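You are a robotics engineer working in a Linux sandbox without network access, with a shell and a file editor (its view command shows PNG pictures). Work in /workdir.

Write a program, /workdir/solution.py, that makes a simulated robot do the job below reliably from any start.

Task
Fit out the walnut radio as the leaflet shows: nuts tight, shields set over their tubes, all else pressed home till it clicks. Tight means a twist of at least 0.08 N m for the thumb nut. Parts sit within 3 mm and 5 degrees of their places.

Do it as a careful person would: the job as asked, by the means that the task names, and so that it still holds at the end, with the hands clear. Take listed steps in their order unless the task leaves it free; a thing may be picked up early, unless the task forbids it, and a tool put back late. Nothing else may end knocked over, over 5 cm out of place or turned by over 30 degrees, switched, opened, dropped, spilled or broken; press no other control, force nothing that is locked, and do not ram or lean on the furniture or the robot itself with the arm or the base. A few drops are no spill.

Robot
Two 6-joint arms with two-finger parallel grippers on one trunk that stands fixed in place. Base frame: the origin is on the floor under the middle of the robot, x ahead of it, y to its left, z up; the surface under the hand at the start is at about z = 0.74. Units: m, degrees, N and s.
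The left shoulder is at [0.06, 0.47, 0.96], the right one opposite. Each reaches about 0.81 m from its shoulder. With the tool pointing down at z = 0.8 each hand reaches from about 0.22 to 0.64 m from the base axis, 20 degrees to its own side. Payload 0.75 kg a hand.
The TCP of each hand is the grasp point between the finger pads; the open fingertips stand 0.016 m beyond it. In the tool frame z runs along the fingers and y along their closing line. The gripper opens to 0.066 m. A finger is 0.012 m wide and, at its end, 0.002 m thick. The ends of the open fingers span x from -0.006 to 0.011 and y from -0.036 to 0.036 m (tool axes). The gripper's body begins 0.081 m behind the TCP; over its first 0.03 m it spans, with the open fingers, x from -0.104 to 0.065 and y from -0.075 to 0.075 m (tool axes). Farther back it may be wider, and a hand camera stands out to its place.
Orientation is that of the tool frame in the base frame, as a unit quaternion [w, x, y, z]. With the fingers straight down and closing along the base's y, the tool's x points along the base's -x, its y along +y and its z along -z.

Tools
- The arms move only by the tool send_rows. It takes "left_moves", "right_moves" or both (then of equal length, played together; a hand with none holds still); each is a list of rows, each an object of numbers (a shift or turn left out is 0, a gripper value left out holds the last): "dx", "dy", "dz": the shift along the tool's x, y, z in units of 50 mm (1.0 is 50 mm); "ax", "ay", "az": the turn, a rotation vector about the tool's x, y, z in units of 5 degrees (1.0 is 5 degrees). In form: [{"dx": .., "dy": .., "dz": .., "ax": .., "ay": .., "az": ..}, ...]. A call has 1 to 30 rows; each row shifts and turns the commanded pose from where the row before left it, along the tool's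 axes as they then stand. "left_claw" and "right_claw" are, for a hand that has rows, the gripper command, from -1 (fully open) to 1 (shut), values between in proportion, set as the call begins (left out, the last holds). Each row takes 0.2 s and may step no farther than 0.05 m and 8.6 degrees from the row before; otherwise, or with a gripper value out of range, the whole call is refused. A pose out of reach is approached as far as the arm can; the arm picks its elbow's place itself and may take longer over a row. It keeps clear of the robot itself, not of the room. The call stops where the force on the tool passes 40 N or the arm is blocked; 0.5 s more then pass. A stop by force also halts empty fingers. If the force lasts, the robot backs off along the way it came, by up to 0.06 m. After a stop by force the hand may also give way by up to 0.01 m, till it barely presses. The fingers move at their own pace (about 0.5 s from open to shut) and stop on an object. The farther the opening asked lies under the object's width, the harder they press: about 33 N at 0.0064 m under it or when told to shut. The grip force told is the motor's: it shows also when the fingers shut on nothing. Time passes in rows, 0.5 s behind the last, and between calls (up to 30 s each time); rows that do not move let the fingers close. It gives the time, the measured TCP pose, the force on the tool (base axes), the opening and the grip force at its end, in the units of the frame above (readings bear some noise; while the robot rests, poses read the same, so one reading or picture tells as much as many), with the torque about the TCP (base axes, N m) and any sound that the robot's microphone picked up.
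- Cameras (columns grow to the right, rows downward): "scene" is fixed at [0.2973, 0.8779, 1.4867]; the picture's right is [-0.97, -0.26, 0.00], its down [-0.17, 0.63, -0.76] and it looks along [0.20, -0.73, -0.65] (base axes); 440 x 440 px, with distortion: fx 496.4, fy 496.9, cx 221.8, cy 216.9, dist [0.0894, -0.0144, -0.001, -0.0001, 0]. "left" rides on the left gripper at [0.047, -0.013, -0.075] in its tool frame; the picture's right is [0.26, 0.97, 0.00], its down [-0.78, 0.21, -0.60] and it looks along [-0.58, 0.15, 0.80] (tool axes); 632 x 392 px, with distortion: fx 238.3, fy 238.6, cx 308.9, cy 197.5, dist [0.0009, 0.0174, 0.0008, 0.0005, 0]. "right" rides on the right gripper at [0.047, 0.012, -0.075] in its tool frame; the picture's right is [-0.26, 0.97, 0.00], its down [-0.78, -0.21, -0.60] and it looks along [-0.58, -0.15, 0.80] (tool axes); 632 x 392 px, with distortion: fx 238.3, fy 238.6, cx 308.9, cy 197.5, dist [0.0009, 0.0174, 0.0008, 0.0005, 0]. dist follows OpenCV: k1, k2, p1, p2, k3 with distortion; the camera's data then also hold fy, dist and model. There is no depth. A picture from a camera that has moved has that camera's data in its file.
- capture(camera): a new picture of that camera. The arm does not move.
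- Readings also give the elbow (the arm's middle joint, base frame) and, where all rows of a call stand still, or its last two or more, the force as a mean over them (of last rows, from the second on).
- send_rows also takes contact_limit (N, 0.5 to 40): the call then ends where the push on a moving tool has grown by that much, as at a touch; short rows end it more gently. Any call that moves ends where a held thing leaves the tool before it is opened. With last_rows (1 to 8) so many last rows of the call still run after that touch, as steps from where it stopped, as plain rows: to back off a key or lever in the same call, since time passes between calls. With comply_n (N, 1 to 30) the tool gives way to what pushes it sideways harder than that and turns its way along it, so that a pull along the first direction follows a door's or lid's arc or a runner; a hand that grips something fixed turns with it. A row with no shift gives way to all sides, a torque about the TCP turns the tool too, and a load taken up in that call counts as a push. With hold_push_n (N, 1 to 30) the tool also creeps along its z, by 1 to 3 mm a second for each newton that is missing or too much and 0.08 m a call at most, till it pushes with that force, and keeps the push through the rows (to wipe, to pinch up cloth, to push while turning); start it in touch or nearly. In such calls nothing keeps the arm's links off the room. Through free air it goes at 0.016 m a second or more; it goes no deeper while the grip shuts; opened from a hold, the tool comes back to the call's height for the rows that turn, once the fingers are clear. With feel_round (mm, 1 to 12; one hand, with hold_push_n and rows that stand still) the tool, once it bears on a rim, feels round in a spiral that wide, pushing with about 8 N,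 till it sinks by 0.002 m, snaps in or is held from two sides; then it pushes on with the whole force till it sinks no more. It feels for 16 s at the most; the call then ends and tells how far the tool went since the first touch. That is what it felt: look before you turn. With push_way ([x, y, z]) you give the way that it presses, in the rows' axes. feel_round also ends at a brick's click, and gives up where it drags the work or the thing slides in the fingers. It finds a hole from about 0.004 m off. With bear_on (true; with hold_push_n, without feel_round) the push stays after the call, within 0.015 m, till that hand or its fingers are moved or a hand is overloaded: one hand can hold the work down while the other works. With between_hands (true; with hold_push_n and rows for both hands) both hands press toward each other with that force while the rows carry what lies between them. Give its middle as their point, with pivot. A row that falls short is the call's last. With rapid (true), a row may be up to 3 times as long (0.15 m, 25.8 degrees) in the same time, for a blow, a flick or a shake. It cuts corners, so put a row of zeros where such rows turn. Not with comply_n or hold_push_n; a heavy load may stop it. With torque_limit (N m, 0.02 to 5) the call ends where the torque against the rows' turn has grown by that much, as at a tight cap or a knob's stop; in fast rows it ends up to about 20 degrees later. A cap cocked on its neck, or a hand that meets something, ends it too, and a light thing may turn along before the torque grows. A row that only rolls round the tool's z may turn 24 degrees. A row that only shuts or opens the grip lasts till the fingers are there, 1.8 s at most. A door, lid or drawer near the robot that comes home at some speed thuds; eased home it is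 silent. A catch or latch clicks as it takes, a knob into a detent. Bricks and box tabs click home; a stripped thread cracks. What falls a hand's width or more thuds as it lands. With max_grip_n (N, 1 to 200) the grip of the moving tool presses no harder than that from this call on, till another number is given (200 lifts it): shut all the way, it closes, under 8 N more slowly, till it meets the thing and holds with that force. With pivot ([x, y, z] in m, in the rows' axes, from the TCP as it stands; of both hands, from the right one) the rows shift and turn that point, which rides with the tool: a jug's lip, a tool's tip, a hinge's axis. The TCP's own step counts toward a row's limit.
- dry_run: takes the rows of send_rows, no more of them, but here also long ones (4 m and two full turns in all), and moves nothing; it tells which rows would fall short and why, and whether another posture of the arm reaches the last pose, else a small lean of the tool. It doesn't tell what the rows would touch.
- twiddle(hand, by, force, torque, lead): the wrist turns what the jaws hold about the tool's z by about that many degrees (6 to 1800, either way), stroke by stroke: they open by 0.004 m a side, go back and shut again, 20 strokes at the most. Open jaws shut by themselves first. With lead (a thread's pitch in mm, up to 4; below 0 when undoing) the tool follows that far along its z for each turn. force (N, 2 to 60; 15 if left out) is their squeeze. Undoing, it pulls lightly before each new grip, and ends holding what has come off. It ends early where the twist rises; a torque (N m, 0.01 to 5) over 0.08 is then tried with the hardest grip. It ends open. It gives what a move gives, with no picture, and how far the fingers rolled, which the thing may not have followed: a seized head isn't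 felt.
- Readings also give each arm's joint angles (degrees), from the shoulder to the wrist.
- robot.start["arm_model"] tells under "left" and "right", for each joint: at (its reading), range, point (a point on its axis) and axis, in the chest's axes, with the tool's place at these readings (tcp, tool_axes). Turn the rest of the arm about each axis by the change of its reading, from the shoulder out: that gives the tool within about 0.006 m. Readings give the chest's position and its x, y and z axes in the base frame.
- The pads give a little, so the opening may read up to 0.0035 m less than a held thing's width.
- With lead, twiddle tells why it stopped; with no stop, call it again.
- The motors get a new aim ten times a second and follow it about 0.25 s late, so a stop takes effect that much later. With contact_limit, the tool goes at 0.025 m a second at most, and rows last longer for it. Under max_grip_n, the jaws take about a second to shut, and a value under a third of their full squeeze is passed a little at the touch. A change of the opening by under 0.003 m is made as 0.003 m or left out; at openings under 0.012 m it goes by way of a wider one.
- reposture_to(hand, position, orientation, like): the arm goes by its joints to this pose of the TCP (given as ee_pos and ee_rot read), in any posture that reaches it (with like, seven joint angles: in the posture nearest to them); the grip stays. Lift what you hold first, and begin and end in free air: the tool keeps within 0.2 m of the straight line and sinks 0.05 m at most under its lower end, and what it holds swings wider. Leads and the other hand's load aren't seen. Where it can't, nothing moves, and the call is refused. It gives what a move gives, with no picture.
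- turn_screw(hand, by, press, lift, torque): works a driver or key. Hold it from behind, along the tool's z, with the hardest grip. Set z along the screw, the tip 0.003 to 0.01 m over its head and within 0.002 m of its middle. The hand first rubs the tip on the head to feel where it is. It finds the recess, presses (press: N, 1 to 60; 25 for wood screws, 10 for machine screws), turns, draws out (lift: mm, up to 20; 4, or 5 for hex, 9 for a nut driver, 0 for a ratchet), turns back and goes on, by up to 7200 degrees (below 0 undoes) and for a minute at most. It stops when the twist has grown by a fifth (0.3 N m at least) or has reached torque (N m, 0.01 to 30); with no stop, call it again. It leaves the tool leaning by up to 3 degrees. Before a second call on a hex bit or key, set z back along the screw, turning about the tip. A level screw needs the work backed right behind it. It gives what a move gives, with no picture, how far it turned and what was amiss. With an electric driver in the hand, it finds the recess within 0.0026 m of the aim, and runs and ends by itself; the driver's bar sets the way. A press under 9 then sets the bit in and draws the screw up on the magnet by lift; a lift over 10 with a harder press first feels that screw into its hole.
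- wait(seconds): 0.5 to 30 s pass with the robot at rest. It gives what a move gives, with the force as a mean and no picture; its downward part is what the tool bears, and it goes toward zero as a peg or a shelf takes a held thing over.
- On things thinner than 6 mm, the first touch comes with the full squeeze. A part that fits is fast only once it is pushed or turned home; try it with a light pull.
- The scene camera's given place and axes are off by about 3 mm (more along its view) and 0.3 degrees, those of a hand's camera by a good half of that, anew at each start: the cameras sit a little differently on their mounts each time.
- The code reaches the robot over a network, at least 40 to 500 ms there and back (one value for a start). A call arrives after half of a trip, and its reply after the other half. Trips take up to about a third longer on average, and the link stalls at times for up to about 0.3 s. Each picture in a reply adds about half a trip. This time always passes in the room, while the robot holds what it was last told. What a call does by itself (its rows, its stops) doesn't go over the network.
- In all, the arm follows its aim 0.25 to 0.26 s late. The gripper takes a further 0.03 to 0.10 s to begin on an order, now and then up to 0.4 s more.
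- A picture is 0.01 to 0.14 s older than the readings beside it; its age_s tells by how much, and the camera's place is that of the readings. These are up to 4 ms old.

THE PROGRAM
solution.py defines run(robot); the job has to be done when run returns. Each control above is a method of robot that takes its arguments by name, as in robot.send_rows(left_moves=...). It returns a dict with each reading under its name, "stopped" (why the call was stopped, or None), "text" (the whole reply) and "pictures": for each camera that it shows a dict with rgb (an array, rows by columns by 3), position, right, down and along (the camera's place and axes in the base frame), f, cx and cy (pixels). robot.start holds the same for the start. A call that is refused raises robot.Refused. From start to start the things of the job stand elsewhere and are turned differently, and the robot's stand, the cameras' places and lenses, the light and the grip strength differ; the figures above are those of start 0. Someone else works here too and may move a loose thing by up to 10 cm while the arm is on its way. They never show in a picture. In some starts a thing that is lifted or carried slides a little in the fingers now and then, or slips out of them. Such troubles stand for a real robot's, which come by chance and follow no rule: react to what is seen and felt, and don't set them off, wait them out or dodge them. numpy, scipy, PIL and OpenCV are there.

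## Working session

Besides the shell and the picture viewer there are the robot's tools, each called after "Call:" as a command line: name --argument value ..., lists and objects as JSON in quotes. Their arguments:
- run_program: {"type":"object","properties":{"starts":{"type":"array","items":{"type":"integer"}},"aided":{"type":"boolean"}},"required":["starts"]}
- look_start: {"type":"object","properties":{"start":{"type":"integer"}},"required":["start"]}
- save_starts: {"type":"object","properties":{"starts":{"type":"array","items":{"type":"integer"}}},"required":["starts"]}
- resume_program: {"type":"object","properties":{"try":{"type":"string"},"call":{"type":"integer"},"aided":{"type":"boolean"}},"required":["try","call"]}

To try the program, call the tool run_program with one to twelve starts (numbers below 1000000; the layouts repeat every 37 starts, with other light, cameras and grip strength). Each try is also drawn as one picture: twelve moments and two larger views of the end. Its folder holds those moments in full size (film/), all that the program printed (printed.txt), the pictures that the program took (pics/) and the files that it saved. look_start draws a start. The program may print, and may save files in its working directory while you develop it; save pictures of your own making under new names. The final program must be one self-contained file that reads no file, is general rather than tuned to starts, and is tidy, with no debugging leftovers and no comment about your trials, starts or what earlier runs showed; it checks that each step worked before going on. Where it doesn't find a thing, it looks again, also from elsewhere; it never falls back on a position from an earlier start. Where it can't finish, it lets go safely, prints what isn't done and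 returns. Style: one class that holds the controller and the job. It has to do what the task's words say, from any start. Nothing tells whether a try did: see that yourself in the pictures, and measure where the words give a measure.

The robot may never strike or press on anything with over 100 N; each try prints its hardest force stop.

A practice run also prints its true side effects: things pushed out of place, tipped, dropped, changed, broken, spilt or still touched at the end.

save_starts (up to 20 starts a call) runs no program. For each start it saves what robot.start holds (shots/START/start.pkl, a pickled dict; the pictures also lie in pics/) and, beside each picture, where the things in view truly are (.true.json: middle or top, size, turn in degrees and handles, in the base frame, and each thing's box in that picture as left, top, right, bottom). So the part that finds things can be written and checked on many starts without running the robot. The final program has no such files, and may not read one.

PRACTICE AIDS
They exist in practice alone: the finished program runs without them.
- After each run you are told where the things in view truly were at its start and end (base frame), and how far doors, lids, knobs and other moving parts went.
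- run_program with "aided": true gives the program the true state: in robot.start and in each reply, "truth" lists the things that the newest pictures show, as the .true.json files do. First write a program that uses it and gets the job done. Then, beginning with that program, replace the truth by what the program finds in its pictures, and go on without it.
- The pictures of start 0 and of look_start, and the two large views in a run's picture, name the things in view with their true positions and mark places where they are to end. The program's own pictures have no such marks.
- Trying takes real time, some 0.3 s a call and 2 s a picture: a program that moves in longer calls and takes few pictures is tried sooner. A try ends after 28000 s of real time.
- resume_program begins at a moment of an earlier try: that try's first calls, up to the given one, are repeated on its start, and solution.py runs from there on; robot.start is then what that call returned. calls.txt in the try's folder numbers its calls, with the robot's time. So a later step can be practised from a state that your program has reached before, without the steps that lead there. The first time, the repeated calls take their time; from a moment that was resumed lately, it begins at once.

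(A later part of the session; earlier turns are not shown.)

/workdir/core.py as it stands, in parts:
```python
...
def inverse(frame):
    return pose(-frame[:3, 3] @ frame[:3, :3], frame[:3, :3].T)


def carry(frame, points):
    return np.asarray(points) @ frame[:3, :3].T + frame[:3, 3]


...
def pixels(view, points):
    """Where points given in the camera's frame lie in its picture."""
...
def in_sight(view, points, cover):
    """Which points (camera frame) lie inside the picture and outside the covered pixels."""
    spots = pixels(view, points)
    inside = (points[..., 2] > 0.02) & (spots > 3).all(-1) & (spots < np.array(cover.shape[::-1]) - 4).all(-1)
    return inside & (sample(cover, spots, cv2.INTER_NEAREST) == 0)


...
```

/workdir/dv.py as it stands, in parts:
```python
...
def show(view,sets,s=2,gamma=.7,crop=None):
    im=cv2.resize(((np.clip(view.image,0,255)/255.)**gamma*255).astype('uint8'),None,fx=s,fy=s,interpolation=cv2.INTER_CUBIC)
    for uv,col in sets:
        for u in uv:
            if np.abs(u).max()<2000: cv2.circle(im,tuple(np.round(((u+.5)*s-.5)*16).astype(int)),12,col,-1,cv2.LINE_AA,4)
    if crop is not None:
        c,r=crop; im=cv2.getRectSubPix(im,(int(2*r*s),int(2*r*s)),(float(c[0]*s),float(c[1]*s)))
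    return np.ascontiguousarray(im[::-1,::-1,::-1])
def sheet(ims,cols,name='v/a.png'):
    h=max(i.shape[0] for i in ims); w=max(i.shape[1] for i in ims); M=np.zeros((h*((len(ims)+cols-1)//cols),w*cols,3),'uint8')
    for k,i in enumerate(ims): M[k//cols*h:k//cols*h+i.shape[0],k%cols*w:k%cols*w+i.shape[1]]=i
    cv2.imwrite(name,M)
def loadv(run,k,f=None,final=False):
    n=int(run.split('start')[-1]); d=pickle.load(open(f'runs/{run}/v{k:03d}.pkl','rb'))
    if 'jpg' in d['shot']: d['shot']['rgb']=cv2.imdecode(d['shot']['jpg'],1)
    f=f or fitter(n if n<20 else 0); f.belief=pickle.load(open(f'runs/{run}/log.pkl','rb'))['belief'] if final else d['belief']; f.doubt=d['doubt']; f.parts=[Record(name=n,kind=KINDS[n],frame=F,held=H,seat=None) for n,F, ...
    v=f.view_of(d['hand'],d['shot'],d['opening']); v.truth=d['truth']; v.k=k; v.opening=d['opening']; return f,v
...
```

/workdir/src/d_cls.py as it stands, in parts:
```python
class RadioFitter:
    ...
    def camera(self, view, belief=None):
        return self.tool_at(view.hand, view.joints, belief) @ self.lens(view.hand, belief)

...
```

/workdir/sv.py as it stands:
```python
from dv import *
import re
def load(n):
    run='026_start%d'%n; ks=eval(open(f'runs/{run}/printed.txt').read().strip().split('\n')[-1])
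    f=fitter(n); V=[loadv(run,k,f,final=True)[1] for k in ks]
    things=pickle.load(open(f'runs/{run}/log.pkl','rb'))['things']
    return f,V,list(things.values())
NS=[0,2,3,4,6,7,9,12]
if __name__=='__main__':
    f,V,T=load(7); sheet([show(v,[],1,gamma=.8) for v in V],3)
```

```bash
cd /workdir; cat src/c_vis.py src/c_wshape.py; cat exp/dbg.py exp/f1.py exp/ck.py
```

```text
# ---------------------------------------------------------------- pictures and edges

def pixels(view, points):
    """Where points given in the camera's frame lie in its picture."""
    depth = np.maximum(points[..., 2], 4 * MM)
    x, y = np.clip(points[..., 0] / depth, -9, 9), np.clip(points[..., 1] / depth, -9, 9)
    k1, k2, p1, p2 = view.dist[:4]
    r2 = np.minimum(x * x + y * y, 2.6)
    gain = 1 + k1 * r2 + k2 * r2 * r2 + 2 * p1 * y + 2 * p2 * x
    return np.stack([x * gain + p2 * r2, y * gain + p1 * r2], -1) * view.focal + view.centre


def sample(image, spots, how=cv2.INTER_CUBIC):
    flat = spots.reshape(-1, 2).astype(np.float32)
    grid = np.resize(flat, (len(flat) // 1000 + 1, 1000, 2))
    values = cv2.remap(image, grid, None, how, borderMode=cv2.BORDER_REPLICATE)
    return values.reshape(-1, *image.shape[2:])[:len(flat)].reshape(spots.shape[:-1] + image.shape[2:])


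def in_sight(view, points, cover):
    """Which points (camera frame) lie inside the picture and outside the covered pixels."""
    spots = pixels(view, points)
    inside = (points[..., 2] > 0.02) & (spots > 3).all(-1) & (spots < np.array(cover.shape[::-1]) - 4).all(-1)
    return inside & (sample(cover, spots, cv2.INTER_NEAREST) == 0)


def paint_hull(view, cover, points, margin):
    """Covers the outline of a convex body given in the camera's frame."""
    if points[:, 2].max() > 0.01:
        hull = cv2.convexHull(np.round(pixels(view, points)).astype(np.int32))
        cv2.fillConvexPoly(cover, hull, 1)
        cv2.polylines(cover, [hull], True, 1, 2 * margin)


def edge_set(points, tangents, outward, weights=GREY, mode=CONTRAST):
    """One row for each edge point: place, direction, outward side, colour weights, mode."""
    count = len(points)
    return np.hstack([np.broadcast_to(column, (count, 3)) for column in (points, tangents, outward, weights)]
                     + [np.full((count, 1), mode)])


def ring(centre, radius, count, weights=GREY, mode=CONTRAST):
    """The edge points of a level circle given in mm."""
    angles = np.arange(count) * 2 * np.pi / count
    outward = np.c_[np.cos(angles), np.sin(angles), np.zeros(count)]
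    return edge_set((np.array(centre) + radius * outward) * MM, np.cross(UP, outward), outward, weights, mode)


def find_edges(view, frame, edges, reach):
    """Looks across each edge for its place in the picture; frame takes the model to the camera."""
    here = carry(frame, edges[:, :3])
    spots = pixels(view, here)
    along = unit(pixels(view, here + 1e-4 * edges[:, 3:6] @ frame[:3, :3].T) - spots)
    across = along[:, ::-1] * [-1, 1]
    side = ((pixels(view, here + 1e-4 * edges[:, 6:9] @ frame[:3, :3].T) - spots) * across).sum(1)
    across *= np.where(side < 0, -1, 1)[:, None]
    offsets = np.arange(-reach - 2.5, reach + 2.6, 0.5)
    line = spots[:, None] + offsets[:, None] * across[:, None]
    colour = sum(sample(view.image, line + k * along[:, None]) for k in (-1, 0, 1)) / 3
    level = (colour * edges[:, None, 9:12]).sum(2)
    strength = np.choose(edges[:, 12:].astype(int), [
        level[:, 3:-5] - level[:, 5:-3],
        level[:, 4:-4] - (level[:, :-8] + level[:, 8:]) / 2,
        np.sqrt(((colour[:, 3:-5] - colour[:, 5:-3]) ** 2).mean(2))])
    offsets = offsets[5:-5]
    before, middle, after = strength[:, :-2], strength[:, 1:-1], strength[:, 2:]
    peaks = np.where((middle >= before) & (middle > after) & (middle > 3), middle, 0)
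    best = np.arange(len(edges)), (np.sqrt(peaks) * np.exp(-0.5 * (offsets / reach) ** 2)).argmax(1)
    bend = np.minimum(before[best] - 2 * middle[best] + after[best], -1e-6)
    offset = offsets[best[1]] + 0.25 * np.clip((before[best] - after[best]) / bend, -2, 2)
    return spots + offset[:, None] * across, across, np.minimum(peaks[best] / 15, 1)


def fit_edges(view, prior, spread, outline, cover, reaches, start=None):
    """Fits a model's pose in the camera's frame to the picture's edges, under a Gaussian prior.

    outline gives the edges that can be seen from an eye in the model's frame. The result's
    share is the part of those edges that was found where the fitted pose puts them; its merit
    also weighs how clear and how near they are.
    """
    frame = prior if start is None else start
    stiffness = np.linalg.inv(spread)
    for reach in reaches:
        edges = outline(inverse(frame)[:3, 3])
        edges = edges[in_sight(view, carry(frame, edges[:, :3]), cover)]
        if len(edges) < 15:
            return Record(frame=prior, spread=spread, share=0.0, merit=0.0, count=0, expected=len(edges))
        found, across, trust = find_edges(view, frame, edges, reach)
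        for _ in range(3):
            here = carry(frame, edges[:, :3])
            miss = ((pixels(view, here) - found) * across).sum(1)
            slope = across * view.focal / here[:, 2:]
            slope = np.c_[slope, -(slope * here[:, :2]).sum(1) / here[:, 2]] @ frame[:3, :3]
            jacobian = np.c_[slope, np.cross(edges[:, :3], slope)]
            weight = trust / (1 + (4 * miss / reach) ** 2) / max(0.7, reach / 4) ** 2
            information = jacobian.T @ (jacobian * weight[:, None]) + stiffness
            pull = jacobian.T @ (weight * miss) + stiffness @ twist_between(prior, frame)
            frame = nudged(frame, -np.linalg.solve(information, pull))
    hits = (np.abs(miss) < 0.8) & (trust > 0)
    return Record(frame=frame, spread=np.linalg.inv(information), share=hits.mean(), count=hits.sum(), expected=len(hits),
                  merit=np.mean(np.sqrt(trust) * np.exp(-2 * miss ** 2)))


def edge_field(image):
    """For each pixel, the direction of the edge there as a vector of twice its angle, 0 to 1 long."""
    level = np.log(image + 15)
    gx, gy = (cv2.Sobel(level, cv2.CV_32F, dx, 1 - dx, scale=1 / 8) for dx in (1, 0))
    xx, xy, yy = ((a * b).sum(2) for a, b in ((gx, gx), (gx, gy), (gy, gy)))
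    return cv2.GaussianBlur(np.dstack([xx - yy, 2 * xy]) / (xx + yy + 0.04 ** 2)[..., None], (0, 0), 0.8)


def masked_field(view, cover):
    """A picture's edge field and, third, whether a pixel is in sight."""
    seen = np.pad(1 - cover[2:-2, 2:-2], 2).astype(np.float32)[..., None]
    return np.dstack([view.field * seen, seen])


def match_edges(view, field, frame, edges, shifts):
    """For each shift (camera axes) of a model: how well its edges lie along the picture's, summed,
    and how many of them are in sight."""
    here = carry(frame, edges[:, :3])
    x, y = unit(pixels(view, here + 1e-4 * edges[:, 3:6] @ frame[:3, :3].T) - pixels(view, here)).T
    found = sample(field, pixels(view, (here + shifts[:, None]).astype(np.float32)), cv2.INTER_LINEAR)
    return found[..., 0] @ (y * y - x * x) - found[..., 1] @ (2 * x * y), found[..., 2].sum(1)


def tints_of(image, reference):
    """Each pixel's brightness, redness and blueness against a reference colour, as logarithms."""
    red, green, blue = np.moveaxis(np.log((image + 5) / (reference + 5)), 2, 0)
    return np.dstack([(red + green + blue) / 3, red - green, blue - green])


def finger_model(opening):
    edges = []
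    for side in ((1, 1, 1), (1, -1, 1)):
        for start, end, outward, count in FINGER_EDGES:
            points = np.linspace(start, end, count) * MM + (0, opening / 2, 0)
            edges.append(edge_set(points * side, unit(points[-1] - points[0]) * side, np.multiply(outward, side), -GREY, STEP))
    return np.vstack(edges)


def panel_model():
    """The edges on the radio's panel, and its cups as (x, y, inner radius, outer radius, height)."""
    edges = [ring((*at, 0), 29.7, 60, GREY, RIDGE) for at in DIAL_SHAFTS]
    edges += [ring((*at, 0), 16.66, 40, GREY, RIDGE) for at in KNOB_SHAFTS]
    edges += [ring((*at, 7.1), 7.05, 24, GREY, STEP) for at in STUDS]
    edges += [ring((*at, 0), 28.25, 60, GREY, STEP) for at in TUBE_SOCKETS[:2]]
    for at in TUBE_SOCKETS[2:]:
        edges += [ring((*at, 15.3), 19.3, 40, GREY, STEP), ring((*at, 15.3), 14.7, 40, -GREY, STEP)]
    for name, at in COIL_CUPS.items():
        edges += [ring((*at, 0), 27.3, 60, TINTS[name], STEP), ring((*at, 0), 20.6, 40, -TINTS[name], STEP),
                  ring((*at, 0), 16.8, 40, TINTS[name], STEP), ring((*at, 10.8), 16.7, 40, TINTS[name], STEP)]
    edges += [ring((*DRIVER_CUP, 9.1), 27.9, 60, 2 * GREY, STEP), ring((*DRIVER_CUP, 9.1), 24.4, 60, -2 * GREY, STEP)]
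    for x, weights in ((PANEL_FRONT, WOOD), (PANEL_BACK, -GREY)):
        edges.append(edge_set(np.linspace((x, -150, 0), (x, 150, 0), 50) * MM, (0, 1, 0), (x, 0, 0), weights, STEP))
    for y in (-PANEL_SIDE, PANEL_SIDE):
        edges.append(edge_set(np.linspace((-100, y, 0), (100, y, 0), 40) * MM, (1, 0, 0), (0, y, 0), WOOD, STEP))
    edges = np.vstack(edges)
    edges[:, 6:9] = unit(edges[:, 6:9])
    cups = [(*at, 15.4, 20.3, 15.1) for at in TUBE_SOCKETS] + [(*at, 17.1, 20.3, 10.6) for at in COIL_CUPS.values()]
    return edges, np.array(cups + [(*DRIVER_CUP, 24.4, 27.9, 8.8)]) * MM


def behind_cups(points, eye, cups):
    """Which points the cups' walls hide from the eye."""
    way = (eye - points)[:, None]
    start = points[:, None, :2] - cups[:, :2]
    first = np.clip((MM - points[:, None, 2]) / way[..., 2], 0, 1)
    last = np.clip((cups[:, 4] - points[:, None, 2]) / way[..., 2], 0, 1)
    nearest = np.clip(-(start * way[..., :2]).sum(2) / (way[..., :2] ** 2).sum(2), first, last)
    radii = [np.linalg.norm(start + t[..., None] * way[..., :2], axis=2) for t in (nearest, first, last)]
    return ((last > first + 1e-6) & (radii[0] < cups[:, 3]) & (np.maximum(radii[1], radii[2]) > cups[:, 2])).any(1)


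def panel_pattern(yaw, pitch):
    """The panel's colours as seen from straight above, one pixel to each pitch (mm); rows run along x."""
    x, y = np.mgrid[-150:151:pitch, -200:201:pitch]
    x, y = x * np.cos(yaw) + y * np.sin(yaw), y * np.cos(yaw) - x * np.sin(yaw)
    pattern = np.full(x.shape + (3,), 25, np.float32)
    pattern[(np.abs(x) > PANEL_BACK) | (np.abs(y) > PANEL_SIDE)] = 80, 60, 45
    marks = [(at, 28.7, 30.7, 110) for at in DIAL_SHAFTS] + [(at, 15.7, 17.7, 110) for at in KNOB_SHAFTS]
    marks += [(at, 0, 28, 130) for at in TUBE_SOCKETS[:2]] + [(at, 0, 7, 130) for at in STUDS]
    for name, colour in (("red", (150, 20, 20)), ("green", (25, 90, 35)), ("yellow", (170, 120, 15))):
        marks += [(COIL_CUPS[name], 0, 16, colour), (COIL_CUPS[name], 21, 27, colour)]
    for (cx, cy), inner, outer, colour in marks:
        radius = np.hypot(x - cx, y - cy)
        pattern[(radius >= inner) & (radius < outer)] = colour
    return pattern


def blotches(image, seen):
    """The colours of a top view less their surroundings', with tint counting more than brightness."""
    level = np.log(np.maximum(image, 0) + 20)
    level = (level - 0.75 * level.mean(2, keepdims=True)) * seen[..., None]
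    near, far = (cv2.GaussianBlur(level, (0, 0), size) / (cv2.GaussianBlur(seen, (0, 0), size)[..., None] + 1e-3)
                 for size in (1.5, 8))
    return ((near - far) * seen[..., None]).astype(np.float32)


# ---------------------------------------------------------------- the parts' shapes

def make_shape(stations):
    """A body swept by circles. Each station (mm) is radius, height, 1 if its rim shows as an
    edge and, for a bent body, its offset along x and its axis's lean toward x in degrees."""
    table = np.array([tuple(station) + (0,) * (5 - len(station)) for station in stations], float)
    radius, lean = table[:, 0] * MM, table[:, 4] * DEG
    centre = np.c_[table[:, 3], np.zeros(len(table)), table[:, 1]] * MM
    axis = np.c_[np.sin(lean), np.zeros(len(table)), np.cos(lean)]
    run, flare = np.linalg.norm(np.diff(centre, axis=0), axis=1), np.diff(radius)
    normal = unit(np.c_[run, -flare])
    walls, rims = [], []
    for k in np.flatnonzero(run > 0):
        count = int(np.hypot(run[k], flare[k]) / (2 * MM)) + 1
        for t in (np.arange(count) + 0.5) / count:
            walls.append(np.r_[centre[k] + t * (centre[k + 1] - centre[k]), unit(centre[k + 1] - centre[k]),
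                               radius[k] + t * flare[k], normal[k]])
    for k, faces in enumerate(zip(np.r_[[(0, -1)], normal], np.r_[normal, [(0, 1)]])):
        circle = ring((0, 0, 0), table[k, 0], int(2.5 * table[k, 0]) + 14)
        points, tangent, outward = (circle[:, c:c + 3] @ about_y(lean[k]).T for c in (0, 3, 6))
        sides = [radial * outward + axial * axis[k] for radial, axial in faces]
        rims.append(np.c_[edge_set(centre[k] + points, tangent, outward), sides[0], sides[1],
                          np.full(len(points), table[k, 2])])
    solid = run > 0
    cones = Record(start=centre[:-1][solid], axis=unit(np.diff(centre, axis=0))[solid], length=run[solid],
                   radius=radius[:-1][solid], flare=(flare / np.maximum(run, 1e-9))[solid])
    rims = np.vstack(rims)
    middle = (rims[:, :3].min(0) + rims[:, :3].max(0)) / 2
    walls = np.array(walls)
    inside = np.vstack([walls[:, :3] + 0.55 * walls[:, 6:7] * about_z(angle)[0] for angle in np.arange(4) * np.pi / 2])
    return Record(walls=walls, inside=inside[::len(inside) // 17], rims=rims, cones=cones, height=rims[:, 2].max(), radius=radius.max(),
                  middle=middle, span=np.linalg.norm(rims[:, :3] - middle, axis=1).max())


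def gap_to(shape, points):
    """About how far points lie outside a body; below zero inside it."""
    cones = shape.cones
    height = points @ cones.axis.T - (cones.start * cones.axis).sum(1)
    squared = (points ** 2).sum(-1, keepdims=True) - 2 * points @ cones.start.T + (cones.start ** 2).sum(1)
    within = np.clip(height, 0, cones.length)
    beside = np.sqrt(np.maximum(squared - height ** 2, 0)) - cones.radius - cones.flare * within
    beside = np.where(within == height, beside / np.hypot(1, cones.flare), beside)
    return np.where((within == height), beside, np.hypot(np.maximum(beside, 0), height - within)).min(-1)


def outline_of(shape, eye):
    """The edges of a body that an eye sees: its contour and its marked rims."""
    centre, axis, (radius, radial, axial) = shape.walls[:, :3], shape.walls[:, 3:6], shape.walls[:, 6:].T
    height = ((eye - centre) * axis).sum(1)
    toward = eye - centre - height[:, None] * axis
    cosine = (radius - axial / radial * height) / np.linalg.norm(toward, axis=1)
    edges = []
    for side in (1, -1):
        sine = side * np.sqrt(np.maximum(1 - cosine ** 2, 0))
        out = cosine[:, None] * unit(toward) + sine[:, None] * np.cross(axis, unit(toward))
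        edges.append(edge_set(centre + radius[:, None] * out, radial[:, None] * axis - axial[:, None] * out,
                              radial[:, None] * out + axial[:, None] * axis)[np.abs(cosine) < 1])
    rims = shape.rims
    below, above = (((eye - rims[:, :3]) * rims[:, c:c + 3]).sum(1) > 0 for c in (13, 16))
    edges = np.vstack(edges + [rims[(below != above) | (below & (rims[:, 19] > 0)), :13]])
    steps = np.geomspace(1.5 * MM, 2.5 * shape.radius, 10)[:, None]
    rays = edges[:, None, :3] + steps * unit(eye - edges[:, :3])[:, None]
    return edges[gap_to(shape, rays).min(1) > -0.3 * MM]


def tint_scores(views, shape, frame, shifts):
    """For each shift of a body: how much of it has the colour that is looked for, in all these views."""
    points = (carry(frame, shape.inside) + shifts[:, None]).astype(np.float32)
    like, seen = sum(sample(view.likeness, pixels(view, carry(view.to_camera, points)), cv2.INTER_LINEAR)
                     for view in views).mean(1).T
    return like / (seen + 0.3)


def edge_scores(views, shape, frame, shifts):
    """For a square of shifts of a body: how well its edges show in all these views, each one step off at most."""
    total, weight, side = 0, 0.5, round(len(shifts) ** 0.5)
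    for view in views:
        edges = outline_of(shape, inverse(view.to_camera @ frame)[:3, 3])
        edges = edges[::max(1, len(edges) // 60)]
        fitting, seen = match_edges(view, view.beside, view.to_camera @ frame, edges, shifts @ view.to_camera[:3, :3].T)
        total += cv2.dilate(fitting.reshape(side, side), np.ones((3, 3))).ravel() / len(edges)
        weight += seen / len(edges)
    return total / weight

np.set_printoptions(precision=1, suppress=True, linewidth=200)
class Dbg(RadioFitter):
    def __init__(s, robot):
        s.n = 0; s.latest = []; s.at = (0, 0); s.brief = []; s.logf = None
        super().__init__(robot)
    def p(s, *a):
        with open('log.txt', 'a') as f: print('%4d' % s.robot.calls, *a, file=f)
    def b(s, *a): s.brief.append(' '.join(map(str, a))); s.p('##', *a)
    def look(s):
        r = s.robot.capture(camera=s.hand); shot = r['pictures'][s.hand]; t = r.get('truth') or []
        if isinstance(t, dict): t = t.get('things', sum([v if isinstance(v, list) else v.get('things', []) for v in t.values()], []))
        s.latest = t
        view = s.view_of(s.hand, shot, s.opening()); s.n += 1; view.n = s.n
        ps = [(p.name, p.frame, getattr(p, 'held', None) if p is s.load else None) for p in s.parts]
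        shot = dict(shot); shot['jpg'] = cv2.imencode('.jpg', shot.pop('rgb'), [cv2.IMWRITE_JPEG_QUALITY, 97, cv2.IMWRITE_JPEG_SAMPLING_FACTOR, cv2.IMWRITE_JPEG_SAMPLING_FACTOR_444])[1]
        pickle.dump(dict(hand=s.hand, shot=shot, opening=s.opening(), belief=s.belief, doubt=s.doubt, truth=s.latest, ps=ps), open('v%03d.pkl' % s.n, 'wb'))
        return view
    def ft(s): h = s.hand; return 'F%s T%.2f w%.1f g%.0f' % (np.round(s.state[h + '_ft_force']).astype(int), s.state[h + '_wrist_torque'][2], s.opening() * 1e3, s.state[h + '_finger_force'])
    def note(s, r):
        super().note(r)
        extra = [l for l in r['text'].split('\n') if not l.startswith(('t:', 'left_', 'right_', 'chest', 'stops so far')) and 'joints allow' not in l]
        if extra:
            s.p('>>', ' | '.join(extra)[:130])
            if (r.get('stopped') and 'torque' not in r['stopped']) or r.get('heard', 'snap') != 'snap': s.b('>>', s.robot.calls, str(r.get('stopped') or r.get('heard'))[:60])
    def sight(s, view, part, guesses, shifts, *a):
        r = super().sight(view, part, guesses, shifts, *a); frame = guesses[len(guesses) // 2]
        t = 'w%.2f sc%.2f sh%.2f d%s lean%s%s' % (r.worth, r.score, r.share, (r.frame - frame)[:3, 3] * 1e3, np.degrees(r.frame[:2, 2]), ' yaw %.1f' % np.degrees(yaw_of(r.frame) - yaw_of(s.radio())) if part.kind.bent else '')
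        if part is s.load and len(shifts) == 1: s.firm = t
        else: s.p(' v%d' % view.n, part.name, 'HELD %s |' % s.firm if part is s.load else '', t)
        return r
    def learn_panel(s, view, *a):
        T = inverse(s.radio()) @ s.tool_at(view.hand, view.joints); r = super().learn_panel(view, *a)
        s.p(' panel v%d' % view.n, r.good, '%.2f n%d' % (r.share, r.count), 'tool shift', (inverse(s.radio()) @ s.tool_at(view.hand, view.joints) - T)[:3, 3] * 1e3); return r
    def settle(s, tool, point, *a, **k):
        n = s.robot.calls; s.misses = []; s.goal = tool, point
        try: super().settle(tool, point, *a, **k)
        finally: s.p(' settled in', s.robot.calls - n, *s.misses); s.goal = None
    goal = None
    def drive(s, way, **k):
        super().drive(way, **k)
        if s.goal: s.misses.append((carry(s.tool(), s.goal[1]) - carry(*s.goal)) * 1e3); s.p('   dq', ((s.joints[s.hand] - way[-1]) / DEG * 100).round().astype(int), ((s.sag[s.hand] - SAG) / DEG * 100).round().astype(int))
    def anchor(s):
        T = s.tool(); super().anchor(); s.p(' anchor', (s.tool() - T)[:3, 3] * 1e3, ((s.sag[s.hand] - SAG) / DEG * 100).round().astype(int))
    def off(s):
        P = inverse(s.radio()) @ s.tool() @ s.load.held
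        return np.r_[P[:3, 3] * 1e3 - (*s.at, 0), np.degrees(P[:2, 2])]
    def follow(s, way, push=0., *a, **k):
        r = super().follow(way, push, *a, **k)
        push = np.ravel(push)[-1]
        if push and s.load: s.p(' pushed', push, s.off(), s.ft())
        elif push: s.p(' pads', (carry(inverse(s.radio()) @ s.tool(), PAD) * 1e3 - (*s.at, 0)), s.ft())
        return r
    def lower(s, axes, at, offset):
        r = super().lower(axes, at, offset); s.p('LOWER', s.load.name, offset, r)
        if not r: s.b('miss', s.load.name)
        return r
    def sink(s, tool):
        r = super().sink(tool)
        if not r: s.b('stuck', s.load.name, '%.1f' % (s.load_height() * 1e3))
        return r
    def measure_load(s, view, *a, **k):
        H = s.load.held; r = super().measure_load(view, *a, **k); D = twist_between(pose(PAD), s.load.held @ inverse(H) @ pose(PAD))
        if np.linalg.norm(D[:3]) > 2.5 * MM or abs(D[4]) > 3 * DEG: s.b('slid', 'v%d' % view.n, s.load.name, '%.0f,%.0f,%.0f' % (D[0] * 1e3, D[2] * 1e3, D[4] / DEG))
        return r
    def take(s, part, hold):
        s.p('TAKE', part.name, hold.hand, part.frame[:3, 3] * 1e3, 'cost %.1f tilt %.0f swing %.0f rise %.0f' % (hold.cost, hold.tilt / DEG, hold.swing / DEG, hold.rise * 1e3)); super().take(part, hold)
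    def draw_radio(s, at):
        super().draw_radio(at); m = twist_between(s.first_radio, s.radio()); s.b('drawn', m[:2] * 1e3, '%.1f' % (m[5] / DEG))
    def set_down(s, spots):
        s.b('set down', s.load.name); super().set_down(spots)
    def plan_screwing(s, *a):
        r = super().plan_screwing(*a); s.p('SCREW', r[0], r[1] / DEG, r[2] / DEG); return r
    def plan_stroke(s, horn, angle):
        r = super().plan_stroke(horn, angle); s.p('STROKE', angle / DEG, np.array(r) / DEG); return r
    def search(s, views, kind):
        r = super().search(views, kind); got = []
        for sc, F in sorted(r, key=lambda c: -c[0]):
            if len(got) < 6 and sc > .12 and all(np.linalg.norm(F[:2, 3] - g[1:]) > .03 for g in got): got.append(np.r_[sc, F[:2, 3]])
        s.p(' search', [k for k in KINDS if KINDS[k] is kind][0], ' '.join('%.2f(%.3f,%.3f)' % tuple(g) for g in got)); return r
    def survey(s):
        n = s.n; t = time.process_time(); super().survey(); s.b('survey', 'v%d-%d' % (n + 1, s.n), len(s.parts), '%.0fs' % (time.process_time() - t))
    def inspect(s, part):
        r = super().inspect(part); s.p('INSPECT', part.name, '%.1f' % (r * 1e3)); return r
    def report(s, t): s.b('TROUBLE', s.robot.calls, str(t)[:60])
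    def result(s, name, at):
        s.look(); R = [x for x in s.latest if 'walnut' in x['name']]
        if not R: return
        F = inverse(pose((*R[0]['centre'][:2], PANEL), about_z((R[0]['yaw'] + 90) * DEG)))
        for x in s.latest:
            q = carry(F, (*x['centre'][:2], x['foot_top_z'][0])) * 1e3 - (*at, 0)
            if x['name'].endswith(name) and (np.hypot(*q[:2]) < 15 or name == 'horn'): s.p('TRUE', name, q, x['yaw'] - R[0]['yaw'])
    def job(s, upto=99, cks=True):
        try:
            if not s.parts: s.prepare(); checkpoint(s, '00')
            for name, at in STEPS[s.done:upto]:
                s.at = at; s.p('STEP', s.done, name, at, 't=%.0f' % s.state['t']); s.fit(name, at); s.done += 1; s.result(name, at); checkpoint(s, '%02d' % s.done)
            s.park()
        except RuntimeError as e: s.b('GAVE UP', str(e)[:50]); s.finish()
        finally:
            print('done', s.done, ';'.join(s.brief)[-1200:]); pickle.dump(dict(belief=s.belief), open('log.pkl', 'wb'))
def run(robot):
    begin(Dbg, robot).job()

import pickle, base64, time, zlib
class Count:
    def __init__(s, robot, n=0): s.r, s.calls = robot, n; s.start = robot.start; s.Refused = robot.Refused
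    def __getattr__(s, name):
        f = getattr(s.r, name)
        def g(**k):
            s.calls += 1; return f(**k)
        return g
def checkpoint(s, name):
    d = {k: v for k, v in s.__dict__.items() if k not in ('robot', 'log', 'latest', 'panel_edges', 'cups', 'shapes', 'views')}
    d['state'] = {k: v for k, v in s.state.items() if k != 'pictures'}
    pickle.dump((s.robot.calls, d), open('ck_%s.pkl' % name, 'wb'))
def begin(cls, robot):
    if not CK: return cls(Count(robot))
    n, d, start = pickle.loads(zlib.decompress(base64.b64decode(CK)))
    c = Count(robot, n); c.start = start; s = cls(c); s.__dict__.update(d)
    for p in s.parts: p.kind = KINDS[p.name]
    if s.first_radio is None: s.first_radio = s.radio()
    return s
```

```bash
cd /workdir; ls runs | tail -30; ls runs/035_start17 | head -30; grep -n "TROUBLE\|STEP" runs/035_start17/log.txt | tail -30
```

```text
026_start12
026_start2
026_start3
026_start4
026_start6
026_start7
026_start9
027_start0
027_start1
027_start12
028_start12
029_start12
030_start1
031_start0
031_start14
031_start2
031_start7
032_start2
033_start0
033_start14
033_start2
033_start7
034_start15
034_start3
034_start5
034_start7
035_start15
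035_start17
035_start4
035_start8
calls.txt
ck_00.pkl
ck_01.pkl
ck_02.pkl
ck_03.pkl
ck_04.pkl
ck_05.pkl
ck_06.pkl
ck_07.pkl
ck_08.pkl
ck_09.pkl
ck_10.pkl
ck_11.pkl
ck_12.pkl
film
film.png
log.pkl
log.txt
pics
printed.txt
solution.py
v001.pkl
v002.pkl
v003.pkl
v004.pkl
v005.pkl
v006.pkl
v007.pkl
v008.pkl
v009.pkl
25:  56 STEP 0 nut (-2, -88) t=113
97: 148 STEP 1 nut (-2, -138) t=470
110: 161 ## TROUBLE 161 nut: stopped in row 5 (right hand): the held thing left the 
196: 282 STEP 2 tube (68, -64) t=898
231: 317 STEP 3 tube (68, -2) t=965
263: 349 STEP 4 tube (68, 60) t=1024
295: 381 STEP 5 tube (68, 122) t=1082
339: 422 STEP 6 shield (68, 60) t=1156
370: 453 STEP 7 shield (68, 122) t=1208
399: 482 STEP 8 yellow coil (2, -32) t=1260
432: 514 STEP 9 green coil (2, 30) t=1318
464: 546 STEP 10 red coil (2, 92) t=1375
495: 576 STEP 11 dial (-64, 115) t=1428
510: 598 ## TROUBLE 598 dial: it isn't where it was seen
568: 725 STEP 12 dial (-64, 40) t=1840
569: 725 ## TROUBLE 725 dial: it isn't to be seen
585: 803 ## TROUBLE 803 dial: it isn't to be seen
601: 881 ## TROUBLE 881 dial: it isn't to be seen
617: 959 ## TROUBLE 959 dial: it isn't to be seen
633:1037 ## TROUBLE 1037 dial: it isn't to be seen
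```

```bash
cd /workdir; cat lay.py; cat dv.py; cat ckl.py; ls shots; sed -n 495,570p runs/035_start17/log.txt | cut -c1-220
```

```text
from ckl import *
import sys
for run in ('031_start2','031_start7','031_start0','031_start14'):
    f=ck(run,'00'); print(run,f.belief[30:32].round(3),round(f.belief[32]/DEG,1))
    print('  ',' '.join('%s(%.0f,%.0f)'%(p.name[:6],*(carry(inverse(f.radio()),p.frame[:3,3])[:2]*1e3)) for p in f.parts))
from core import *
import pickle,glob,json,time
np.set_printoptions(precision=4,suppress=True,linewidth=200)
def fitter(n):
    return RadioFitter(Record(start=pickle.load(open(f'shots/{n}/start.pkl','rb'))))
def show(view,sets,s=2,gamma=.7,crop=None):
    im=cv2.resize(((np.clip(view.image,0,255)/255.)**gamma*255).astype('uint8'),None,fx=s,fy=s,interpolation=cv2.INTER_CUBIC)
    for uv,col in sets:
        for u in uv:
            if np.abs(u).max()<2000: cv2.circle(im,tuple(np.round(((u+.5)*s-.5)*16).astype(int)),12,col,-1,cv2.LINE_AA,4)
    if crop is not None:
        c,r=crop; im=cv2.getRectSubPix(im,(int(2*r*s),int(2*r*s)),(float(c[0]*s),float(c[1]*s)))
    return np.ascontiguousarray(im[::-1,::-1,::-1])
def sheet(ims,cols,name='v/a.png'):
    h=max(i.shape[0] for i in ims); w=max(i.shape[1] for i in ims); M=np.zeros((h*((len(ims)+cols-1)//cols),w*cols,3),'uint8')
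    for k,i in enumerate(ims): M[k//cols*h:k//cols*h+i.shape[0],k%cols*w:k%cols*w+i.shape[1]]=i
    cv2.imwrite(name,M)
def loadv(run,k,f=None,final=False):
    n=int(run.split('start')[-1]); d=pickle.load(open(f'runs/{run}/v{k:03d}.pkl','rb'))
    if 'jpg' in d['shot']: d['shot']['rgb']=cv2.imdecode(d['shot']['jpg'],1)
    f=f or fitter(n if n<20 else 0); f.belief=pickle.load(open(f'runs/{run}/log.pkl','rb'))['belief'] if final else d['belief']; f.doubt=d['doubt']; f.parts=[Record(name=n,kind=KINDS[n],frame=F,held=H,seat=None) for n,F,H in d.get('ps',[])]; f.load=next((p for p in f.parts if p.held is not None),None); f.hand=d['hand']
    v=f.view_of(d['hand'],d['shot'],d['opening']); v.truth=d['truth']; v.k=k; v.opening=d['opening']; return f,v
def ortho(f,v,z,x=(.25,.85),y=(-.55,.65),res=.001):
    X,Y=np.meshgrid(np.arange(x[1],x[0],-res),np.arange(y[1],y[0],-res),indexing='ij')
    P=carry(inverse(f.camera(v)),np.stack([X,Y,0*X+z],-1)); im=sample(v.image,pixels(v,P)); im[~in_sight(v,P,v.fingers)]*=.3
    im=np.ascontiguousarray(np.clip(im,0,255).astype('uint8')[...,::-1])
    for a in np.arange(np.ceil(x[0]*10)/10,x[1],.1): r=int((x[1]-a)/res); cv2.line(im,(0,r),(9999,r),(255,200,0),1); cv2.putText(im,'%.1f'%a,(2,r-2),0,.4,(255,255,0))
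    for a in np.arange(np.ceil(y[0]*10)/10,y[1],.1): r=int((y[1]-a)/res); cv2.line(im,(r,0),(r,9999),(255,200,0),1); cv2.putText(im,'%.1f'%a,(r+2,12),0,.4,(255,255,0))
    return im
def plot(series,name='v/a.png',W=640,H=400,cols=3):
    ims=[]
    for title,sets in series:
        im=np.full((H,W,3),255,'uint8'); A=np.vstack([np.c_[s[0],s[1]] for s in sets]); lo,hi=A.min(0),A.max(0)+1e-9
        tr=lambda P:np.round(np.c_[45+(P[:,0]-lo[0])/(hi[0]-lo[0])*(W-55),H-25-(P[:,1]-lo[1])/(hi[1]-lo[1])*(H-45)]).astype(int)
        for k in range(6):
            v=lo+(hi-lo)*k/5; p=tr(v[None])[0]; cv2.line(im,(p[0],20),(p[0],H-25),(220,)*3); cv2.line(im,(45,p[1]),(W-10,p[1]),(220,)*3)
            cv2.putText(im,'%.3g'%v[0],(p[0]-15,H-8),0,.4,(0,0,0)); cv2.putText(im,'%.3g'%v[1],(2,p[1]+4),0,.4,(0,0,0))
        for s,c in zip(sets,[(200,0,0),(0,0,200),(0,150,0),(0,150,200),(150,0,150),(0,0,0)]*3):
            P=tr(np.c_[s[0],s[1]])
            if len(s)>2: cv2.polylines(im,[P.astype('int32')],False,c,1,cv2.LINE_AA)
            for p in P: cv2.circle(im,tuple(map(int,p)),2,c,-1)
        cv2.putText(im,title,(50,14),0,.5,(0,0,0)); ims.append(im)
    sheet(ims,cols,name)
from dv import *
def ck(run,name):
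    n,d=pickle.load(open(f'runs/{run}/ck_{name}.pkl','rb')); f=fitter(0); f.__dict__.update(d)
    for p in f.parts: p.kind=KINDS[p.name]
    return f
0
1
10
11
12
13
14
15
16
17
18
19
2
3
4
5
6
7
8
9
 576 STEP 11 dial (-64, 115) t=1428
 576 TAKE dial right [ 396. -200.  740.] cost 0.0 tilt 0 swing 0 rise 0
 578  anchor [-0.9 -0.2 -0.2] [ -1  11 -21   2  32  13]
 580  v157 dial  w0.80 sc0.35 sh0.84 d[-2.5 -2.7  0.2] lean[ 0.1 -0.1]
 582  v158 dial  w0.89 sc0.44 sh0.83 d[-0.1 -0.1  0.3] lean[ 0.2 -0. ]
 584    dq [  7   7 -28 -12  34  21] [-9 20  6  5 17  4]
 584  settled in 1 [0.3 0.5 0.5]
 587  v159 dial HELD w0.91 sc0.51 sh0.71 d[ 0.1 -0.3  0.5] lean[0.4 0.1] | w0.93 sc0.53 sh0.72 d[ 0.1 -0.2  1.5] lean[-3.4 -1.4]
 587 ## set down dial
 589  v160 dial HELD w0.95 sc0.52 sh0.75 d[ 0.  0. -0.] lean[-0.1 -0.3] | w0.97 sc0.55 sh0.72 d[0.  0.1 0.5] lean[-0.9 -1.9]
 591  pushed 0.5 [-103.5 -166.5  -59.5   -0.    -0.1] F[-3 -8  8] T0.03 w28.6 g33
 592  pushed 2 [-103.4 -165.4  -59.5   -0.1   -0.1] F[2 3 8] T0.03 w28.6 g33
 594 TAKE dial left [326.6  11.  740. ] cost 0.0 tilt 0 swing 0 rise 0
 596  anchor [0. 0. 0.] [ 10  28 -12 -10  17   3]
 598  v161 dial  w0.04 sc0.03 sh0.02 d[-16.6  -8.8   2. ] lean[-0.  0.]
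 598 ## TROUBLE 598 dial: it isn't where it was seen
 599  anchor [ 0.1 -0.1  0.1] [0 0 0 0 0 0]
 601  panel v162 True 0.88 n355 tool shift [ 0.2 -1.5 -0. ]
 626  search driver 0.32(0.594,-0.194) 0.18(0.708,0.175) 0.17(0.456,-0.302) 0.17(0.489,-0.203) 0.17(0.459,-0.155) 0.16(0.585,-0.116)
 626  search knob 0.49(0.507,-0.203) 0.40(0.471,-0.155)
 626  search dial 0.46(0.471,-0.311) 0.14(0.720,-0.080) 0.13(0.714,-0.026)
 626  search horn 0.27(0.747,-0.272) 0.13(0.786,-0.281)
 651  search driver 0.34(0.594,-0.194) 0.20(0.582,-0.116) 0.20(0.711,0.175) 0.19(0.408,-0.104) 0.17(0.456,-0.152) 0.17(0.492,-0.203)
 651  search knob 0.55(0.507,-0.203) 0.45(0.471,-0.155)
 651  search dial 0.51(0.471,-0.311) 0.16(0.714,-0.032) 0.16(0.720,-0.083) 0.13(0.564,-0.110) 0.12(0.267,-0.005) 0.12(0.747,-0.050)
 651  search horn 0.26(0.747,-0.272) 0.16(0.774,-0.377) 0.14(0.534,-0.116) 0.14(0.405,-0.107) 0.13(0.789,-0.281) 0.12(0.435,-0.116)
 676  search driver 0.34(0.594,-0.194) 0.21(0.582,-0.116) 0.20(0.711,0.175) 0.20(0.408,-0.104) 0.18(0.456,-0.302) 0.17(0.579,0.205)
 676  search knob 0.56(0.507,-0.203) 0.45(0.471,-0.149) 0.15(0.480,0.304)
 676  search dial 0.52(0.468,-0.308) 0.16(0.714,-0.032) 0.16(0.720,-0.083) 0.15(0.567,-0.110) 0.12(0.747,-0.050)
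 676  search horn 0.27(0.747,-0.272) 0.16(0.774,-0.377) 0.15(0.534,-0.116) 0.14(0.405,-0.107) 0.13(0.435,-0.116) 0.13(0.789,-0.281)
 676 ## survey v163-198 16 198s
 676 TAKE dial right [ 468. -308.  740.] cost 0.0 tilt 0 swing 0 rise 0
 677  anchor [0.1 0.3 0.4] [ 7 14 14  7  1  2]
 679  v199 dial  w0.86 sc0.42 sh0.79 d[ 0.  -1.   0.4] lean[0.2 0. ]
 681  v200 dial  w0.90 sc0.48 sh0.81 d[ 0.2 -0.1  0.4] lean[0.3 0.1]
 683    dq [  3 -11   6 -19 -18   4] [ 3 19  5  8  5 -6]
 683  settled in 1 [ 0.7 -0.1  0.6]
 686  v201 dial HELD w0.95 sc0.53 sh0.72 d[-0.4 -0.4  0.3] lean[ 0.2 -0. ] | w0.95 sc0.55 sh0.72 d[-0.2 -0.3  1.1] lean[-4.1  0.1]
 686 ## set down dial
 688  v202 dial HELD w0.95 sc0.53 sh0.73 d[ 0.1  0.  -0. ] lean[-0.2 -0.3] | w0.98 sc0.55 sh0.72 d[0.1 0.1 0.3] lean[-0.6 -1.5]
 690  pushed 0.5 [-104.2 -165.9  -59.5   -0.1   -0.1] F[-3 -6  6] T0.06 w28.6 g33
 691  pushed 2 [-104.  -165.5  -59.5   -0.1   -0.1] F[1 2 9] T0.04 w28.6 g32
 693 TAKE dial left [326.3  11.3 740. ] cost 0.0 tilt 0 swing 0 rise 0
 695  anchor [-0.   0.  -0.1] [17 13 26 -2  4 15]
 697  v203 dial  w0.80 sc0.42 sh0.83 d[0.  0.3 0.2] lean[ 0.1 -0.2]
 699  v204 dial  w0.87 sc0.48 sh0.74 d[-0.3 -0.  -0. ] lean[ 0.2 -0.2]
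 701    dq [  2  -8  19  -2 -12  10] [11 21  9 -3  0  9]
 701  settled in 1 [-0.1  0.4 -0.2]
 704  v205 dial HELD w0.91 sc0.52 sh0.77 d[ 0.4 -0.8 -0.1] lean[ 0.7 -0.6] | w0.94 sc0.54 sh0.77 d[ 0.4 -0.9  1.4] lean[-3.4  3.7]
 706  v206 dial HELD w0.71 sc0.40 sh0.69 d[ 0.2 -0.1 -0.1] lean[-0.1  0.3] | w0.73 sc0.40 sh0.64 d[ 0.3 -0.1 -0.4] lean[-0.   0.7]
 706  panel v206 True 0.76 n115 tool shift [ 0.2  0.2 -0. ]
 708  v207 dial HELD w0.66 sc0.37 sh0.58 d[-0.  -0.1  0. ] lean[-0.2  0.2] | w0.70 sc0.38 sh0.64 d[-0.1 -0.1  0.6] lean[-0.5  0.8]
 708  panel v207 True 0.78 n117 tool shift [ 0.  -0.1  0. ]
 710  v208 dial HELD w0.74 sc0.42 sh0.62 d[ 0.1  0.1 -0.1] lean[-0.   0.2] | w0.76 sc0.44 sh0.61 d[-0.6 -0.   3.6] lean[-1.3  2. ]
 710  panel v208 True 0.80 n123 tool shift [ 0.1  0.  -0. ]
 711    dq [-1 13 17 11 -8 -5] [-11  23  -4  -2   9   4]
 712    dq [ -4   2   6  -5 -16 -16] [-9 22 -7 -1 13  7]
 712  settled in 2 [-0.6  0.9 -1.9] [-0.2 -0.5 -0.5]
 713  pushed 0.1 [ 0.5 -0.5  8.7 -0.2  0. ] F[ 1 -1  3] T-0.02 w28.8 g33
 714  pushed 0.1 [ 0.2 -0.3  5.6  0.  -0. ] F[-2  2  0] T0.00 w28.8 g33
 714 LOWER dial [1.2 0. ] True
 715  pushed 0.3 [-0.1 -0.6  3.8  0.1  0.1] F[1 0 1] T-0.01 w28.8 g32
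 716  v209 dial HELD w0.76 sc0.43 sh0.64 d[ 0.  -0.   0.1] lean[0.1 0.1] | w0.77 sc0.44 sh0.65 d[-0.   0.   0.5] lean[-0.3 -0. ]
 717  pushed 8 [ 0.5 -0.7  1.5 -0.2  0.2] F[ 4 -1 11] T0.02 w28.8 g33
 718  pushed 14 [ 0.8 -0.8  1.2 -0.3  0.2] F[ 1  0 19] T-0.02 w28.8 g33
 719 >> heard: snap
 719  pushed 20 [ 1.2 -0.6  0.3 -0.3  0.2] F[-1  3 20] T-0.08 w28.8 g33
 720  pushed 3.0 [ 1.1 -0.7  0.3 -0.3  0.2] F[ 3 -2 10] T-0.03 w28.8 g32
 721  pushed 2 [ 1.  -0.6  0.3 -0.2  0.1] F[0 2 5] T-0.03 w28.8 g33
 724  panel v210 True 0.85 n176 tool shift [ 0.1  0.1 -0. ]
 724  v210 dial  w0.84 sc0.47 sh0.77 d[-0.2  0.   3.6] lean[-1.5  0.6]
 724 INSPECT dial 4.6
 725 TRUE dial [-1.1 -0.2  1. ] 61.0
 725 STEP 12 dial (-64, 40) t=1840
 725 ## TROUBLE 725 dial: it isn't to be seen
 726  anchor [-0.  -0.   0.1] [0 0 0 0 0 0]
```

```bash
cd /workdir; cat cov.py; cat > lay2.py <<'E'
import json,glob,numpy as np
from collections import defaultdict
D=defaultdict(list)
for n in range(20):
    seen={}
    for f in glob.glob(f'shots/{n}/pics/*.true.json'):
        t=json.load(open(f)); t=t['things'] if isinstance(t,dict) else t
        for x in t: seen[x['name'],tuple(np.round(x['centre'][:2],2))]=x
    for (k,_),x in seen.items(): D[k].append(x['centre'][:2]+[x['yaw']])
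for k,v in sorted(D.items()):
    v=np.array(v); print('%-30s'%k,len(v),v.min(0).round(3),v.max(0).round(3))
E
python3 lay2.py
```

```text
from sv import *
import itertools
f,V,T=load(9); f.belief[:]=0; f.hand='left'; v=V[0]
cells=grid((.23,.02),(.27,.02),0)+(.54,.29,TABLE)
radios=[(.49,.05),(.56,.05),(.49,-.05),(.56,-.05)]
cands=[];M=[]
for x,y,z,tilt,sw in itertools.product(np.arange(.28,.58,.04),np.arange(.06,.56,.06),(.98,1.04),(-20,-10,0,10),(-30,0,30,60)):
    Tt=f.facing((x,y,z),tilt,sw); q=f.readings_for('left',Tt)/DEG
    if not f.reaches('left',Tt) or q[2]<50 or q[4]>108 or abs(q[3])>30 or q[2]>140: continue
    C=Tt@f.lens('left'); Ci=inverse(C); ok=np.ones(len(cells),bool)
    for d in ((0,0,.09),(.025,0,0),(-.025,0,0),(0,.025,0),(0,-.025,0)): ok&=in_sight(v,carry(Ci,cells+d),v.fingers)
    w=ok*np.minimum(1,.36/np.linalg.norm(cells-C[:3,3],axis=1))**2; row=[]
    for rx,ry in radios:
        inside=(np.abs(cells[:,0]-rx)<.135)&(np.abs(cells[:,1]-ry)<.19)
        p=cells+(C[:3,3]-cells)*(.06/(C[2,3]-TABLE)); hid=(np.abs(p[:,0]-rx)<.115)&(np.abs(p[:,1]-ry)<.17)
        row.append((w*~hid)[~inside])
    M.append(np.concatenate(row)); cands.append((round(x,2),round(y,2),z,tilt,sw))
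M=np.array(M); print(M.shape)
val=lambda s:(1-np.exp(-1.3*s)).mean(-1)
for N in (4,5,6):
    sel=[]
    for k in range(N): sel.append(int(val(M+M[sel].sum(0)).argmax()))
    for it in range(4):
        for k in range(N): o=sel[:k]+sel[k+1:]; sel[k]=int(val(M+M[o].sum(0)).argmax())
    s=M[sel].sum(0); print(N,val(s),np.percentile(s,[1,5,20,50]),[tuple(map(float,cands[i])) for i in sel])
green coil                     20 [   0.356    0.32  -120.   ] [  0.552   0.478 -54.   ]
horn driver                    1 [  0.613  -0.174 -78.   ] [  0.613  -0.174 -78.   ]
radio tube                     80 [   0.349    0.177 -103.   ] [  0.552   0.456 -65.   ]
red coil                       20 [   0.563    0.276 -124.   ] [  0.743   0.533 -56.   ]
small knob                     40 [   0.431   -0.313 -119.   ] [  0.645  -0.07  -59.   ]
thumb nut                      39 [   0.409   -0.437 -116.   ] [  0.614  -0.187 -51.   ]
tube shield                    40 [   0.532    0.182 -129.   ] [  0.722   0.454 -53.   ]
tuning dial                    40 [   0.318   -0.346 -129.   ] [ 4.92e-01 -4.30e-02 -5.20e+01]
walnut radio                   20 [ 4.78e-01 -4.80e-02 -9.80e+01] [  0.567   0.136 -84.   ]
yellow coil                    20 [   0.408    0.341 -128.   ] [  0.555   0.542 -63.   ]
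```

View /workdir/runs/035_start17/film.png

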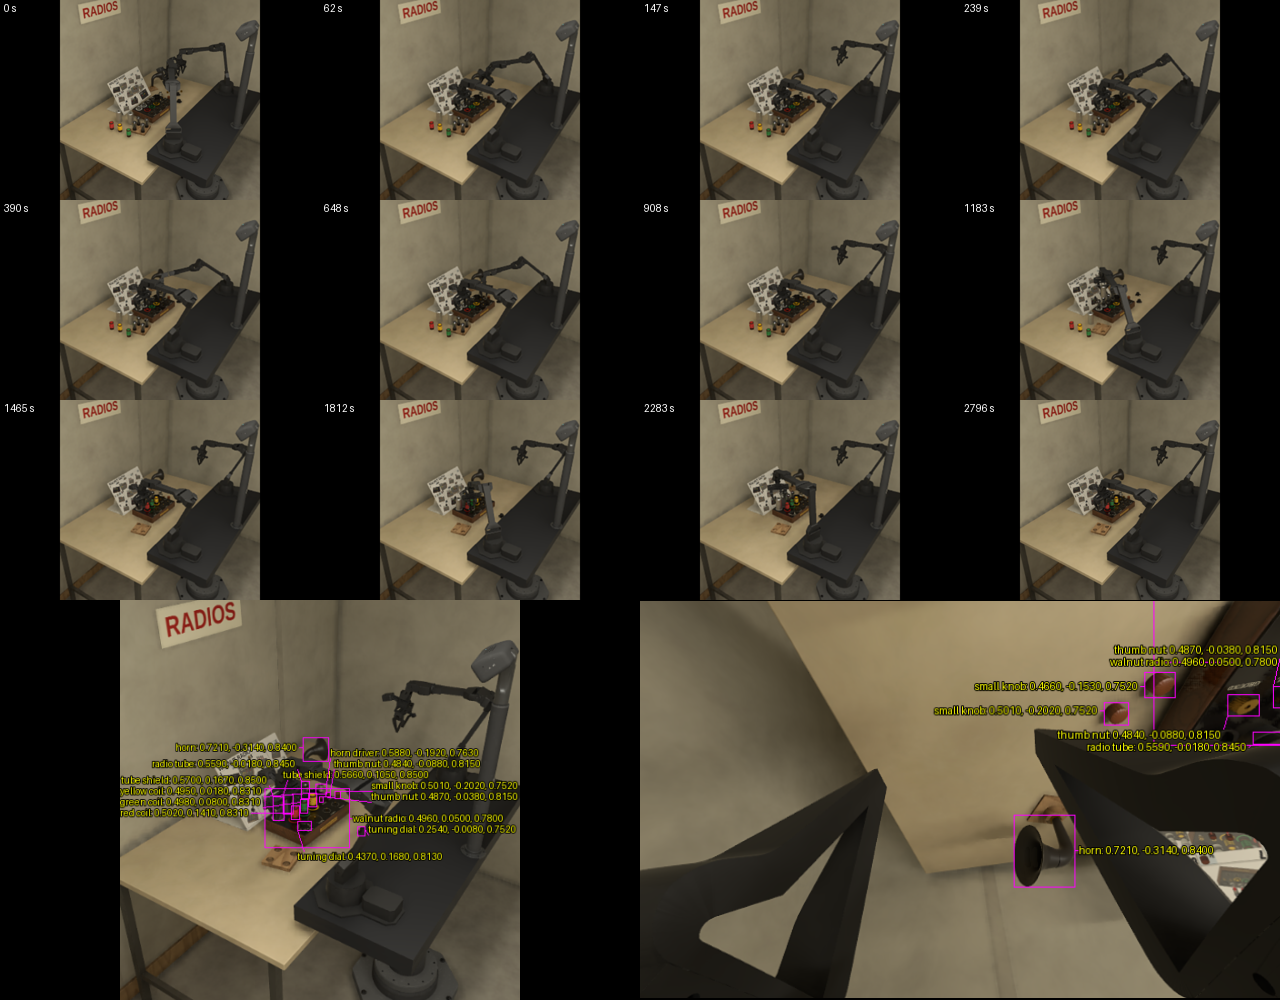

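```bash
cd /workdir; cat > t20.py <<'E'
from dv import *
ims=[]
for k in range(163,199):
    f,v=loadv('035_start17',k)
    P=carry(inverse(f.camera(v)),np.array([[.254,-.008,.75]]))
    if in_sight(v,P,v.fingers)[0]:
        print(k,v.hand,f.camera(v)[:3,3],pixels(v,P)); ims.append(show(v,[(pixels(v,P),(255,0,0))],1))
sheet(ims[:6],2)
E
python3 t20.py
```

```text
165 left [0.3624 0.3068 1.1219] [[18.5782 33.9707]]
171 right [ 0.3637 -0.3062  1.1213] [[588.197   28.3145]]
177 right [ 0.3248 -0.2443  1.1213] [[495.9961 100.2261]]
178 right [ 0.4458 -0.2682  1.1141] [[556.1784  58.5066]]
179 right [ 0.3644 -0.1836  1.1236] [[479.5796  58.9323]]
180 right [ 0.2873 -0.0938  1.1213] [[377.9609  19.5063]]
183 left [0.3255 0.2443 1.1213] [[109.8232 105.5259]]
184 left [0.4465 0.2688 1.1154] [[60.7511 69.561 ]]
185 left [0.3656 0.1841 1.1231] [[126.4236  64.4223]]
186 left [0.2873 0.0962 1.1224] [[225.8916  14.8246]]
189 left [0.2739 0.3565 1.1212] [[ 34.2465 115.954 ]]
190 left [0.3881 0.3814 1.1152] [[25.8782 99.7391]]
191 left [0.313  0.3002 1.1241] [[ 71.0736 100.397 ]]
195 right [ 0.2729 -0.3546  1.1197] [[573.7021 112.8981]]
196 right [ 0.3897 -0.3789  1.1136] [[584.4115  93.5188]]
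197 right [ 0.3143 -0.2986  1.1238] [[536.9016  92.8981]]
```

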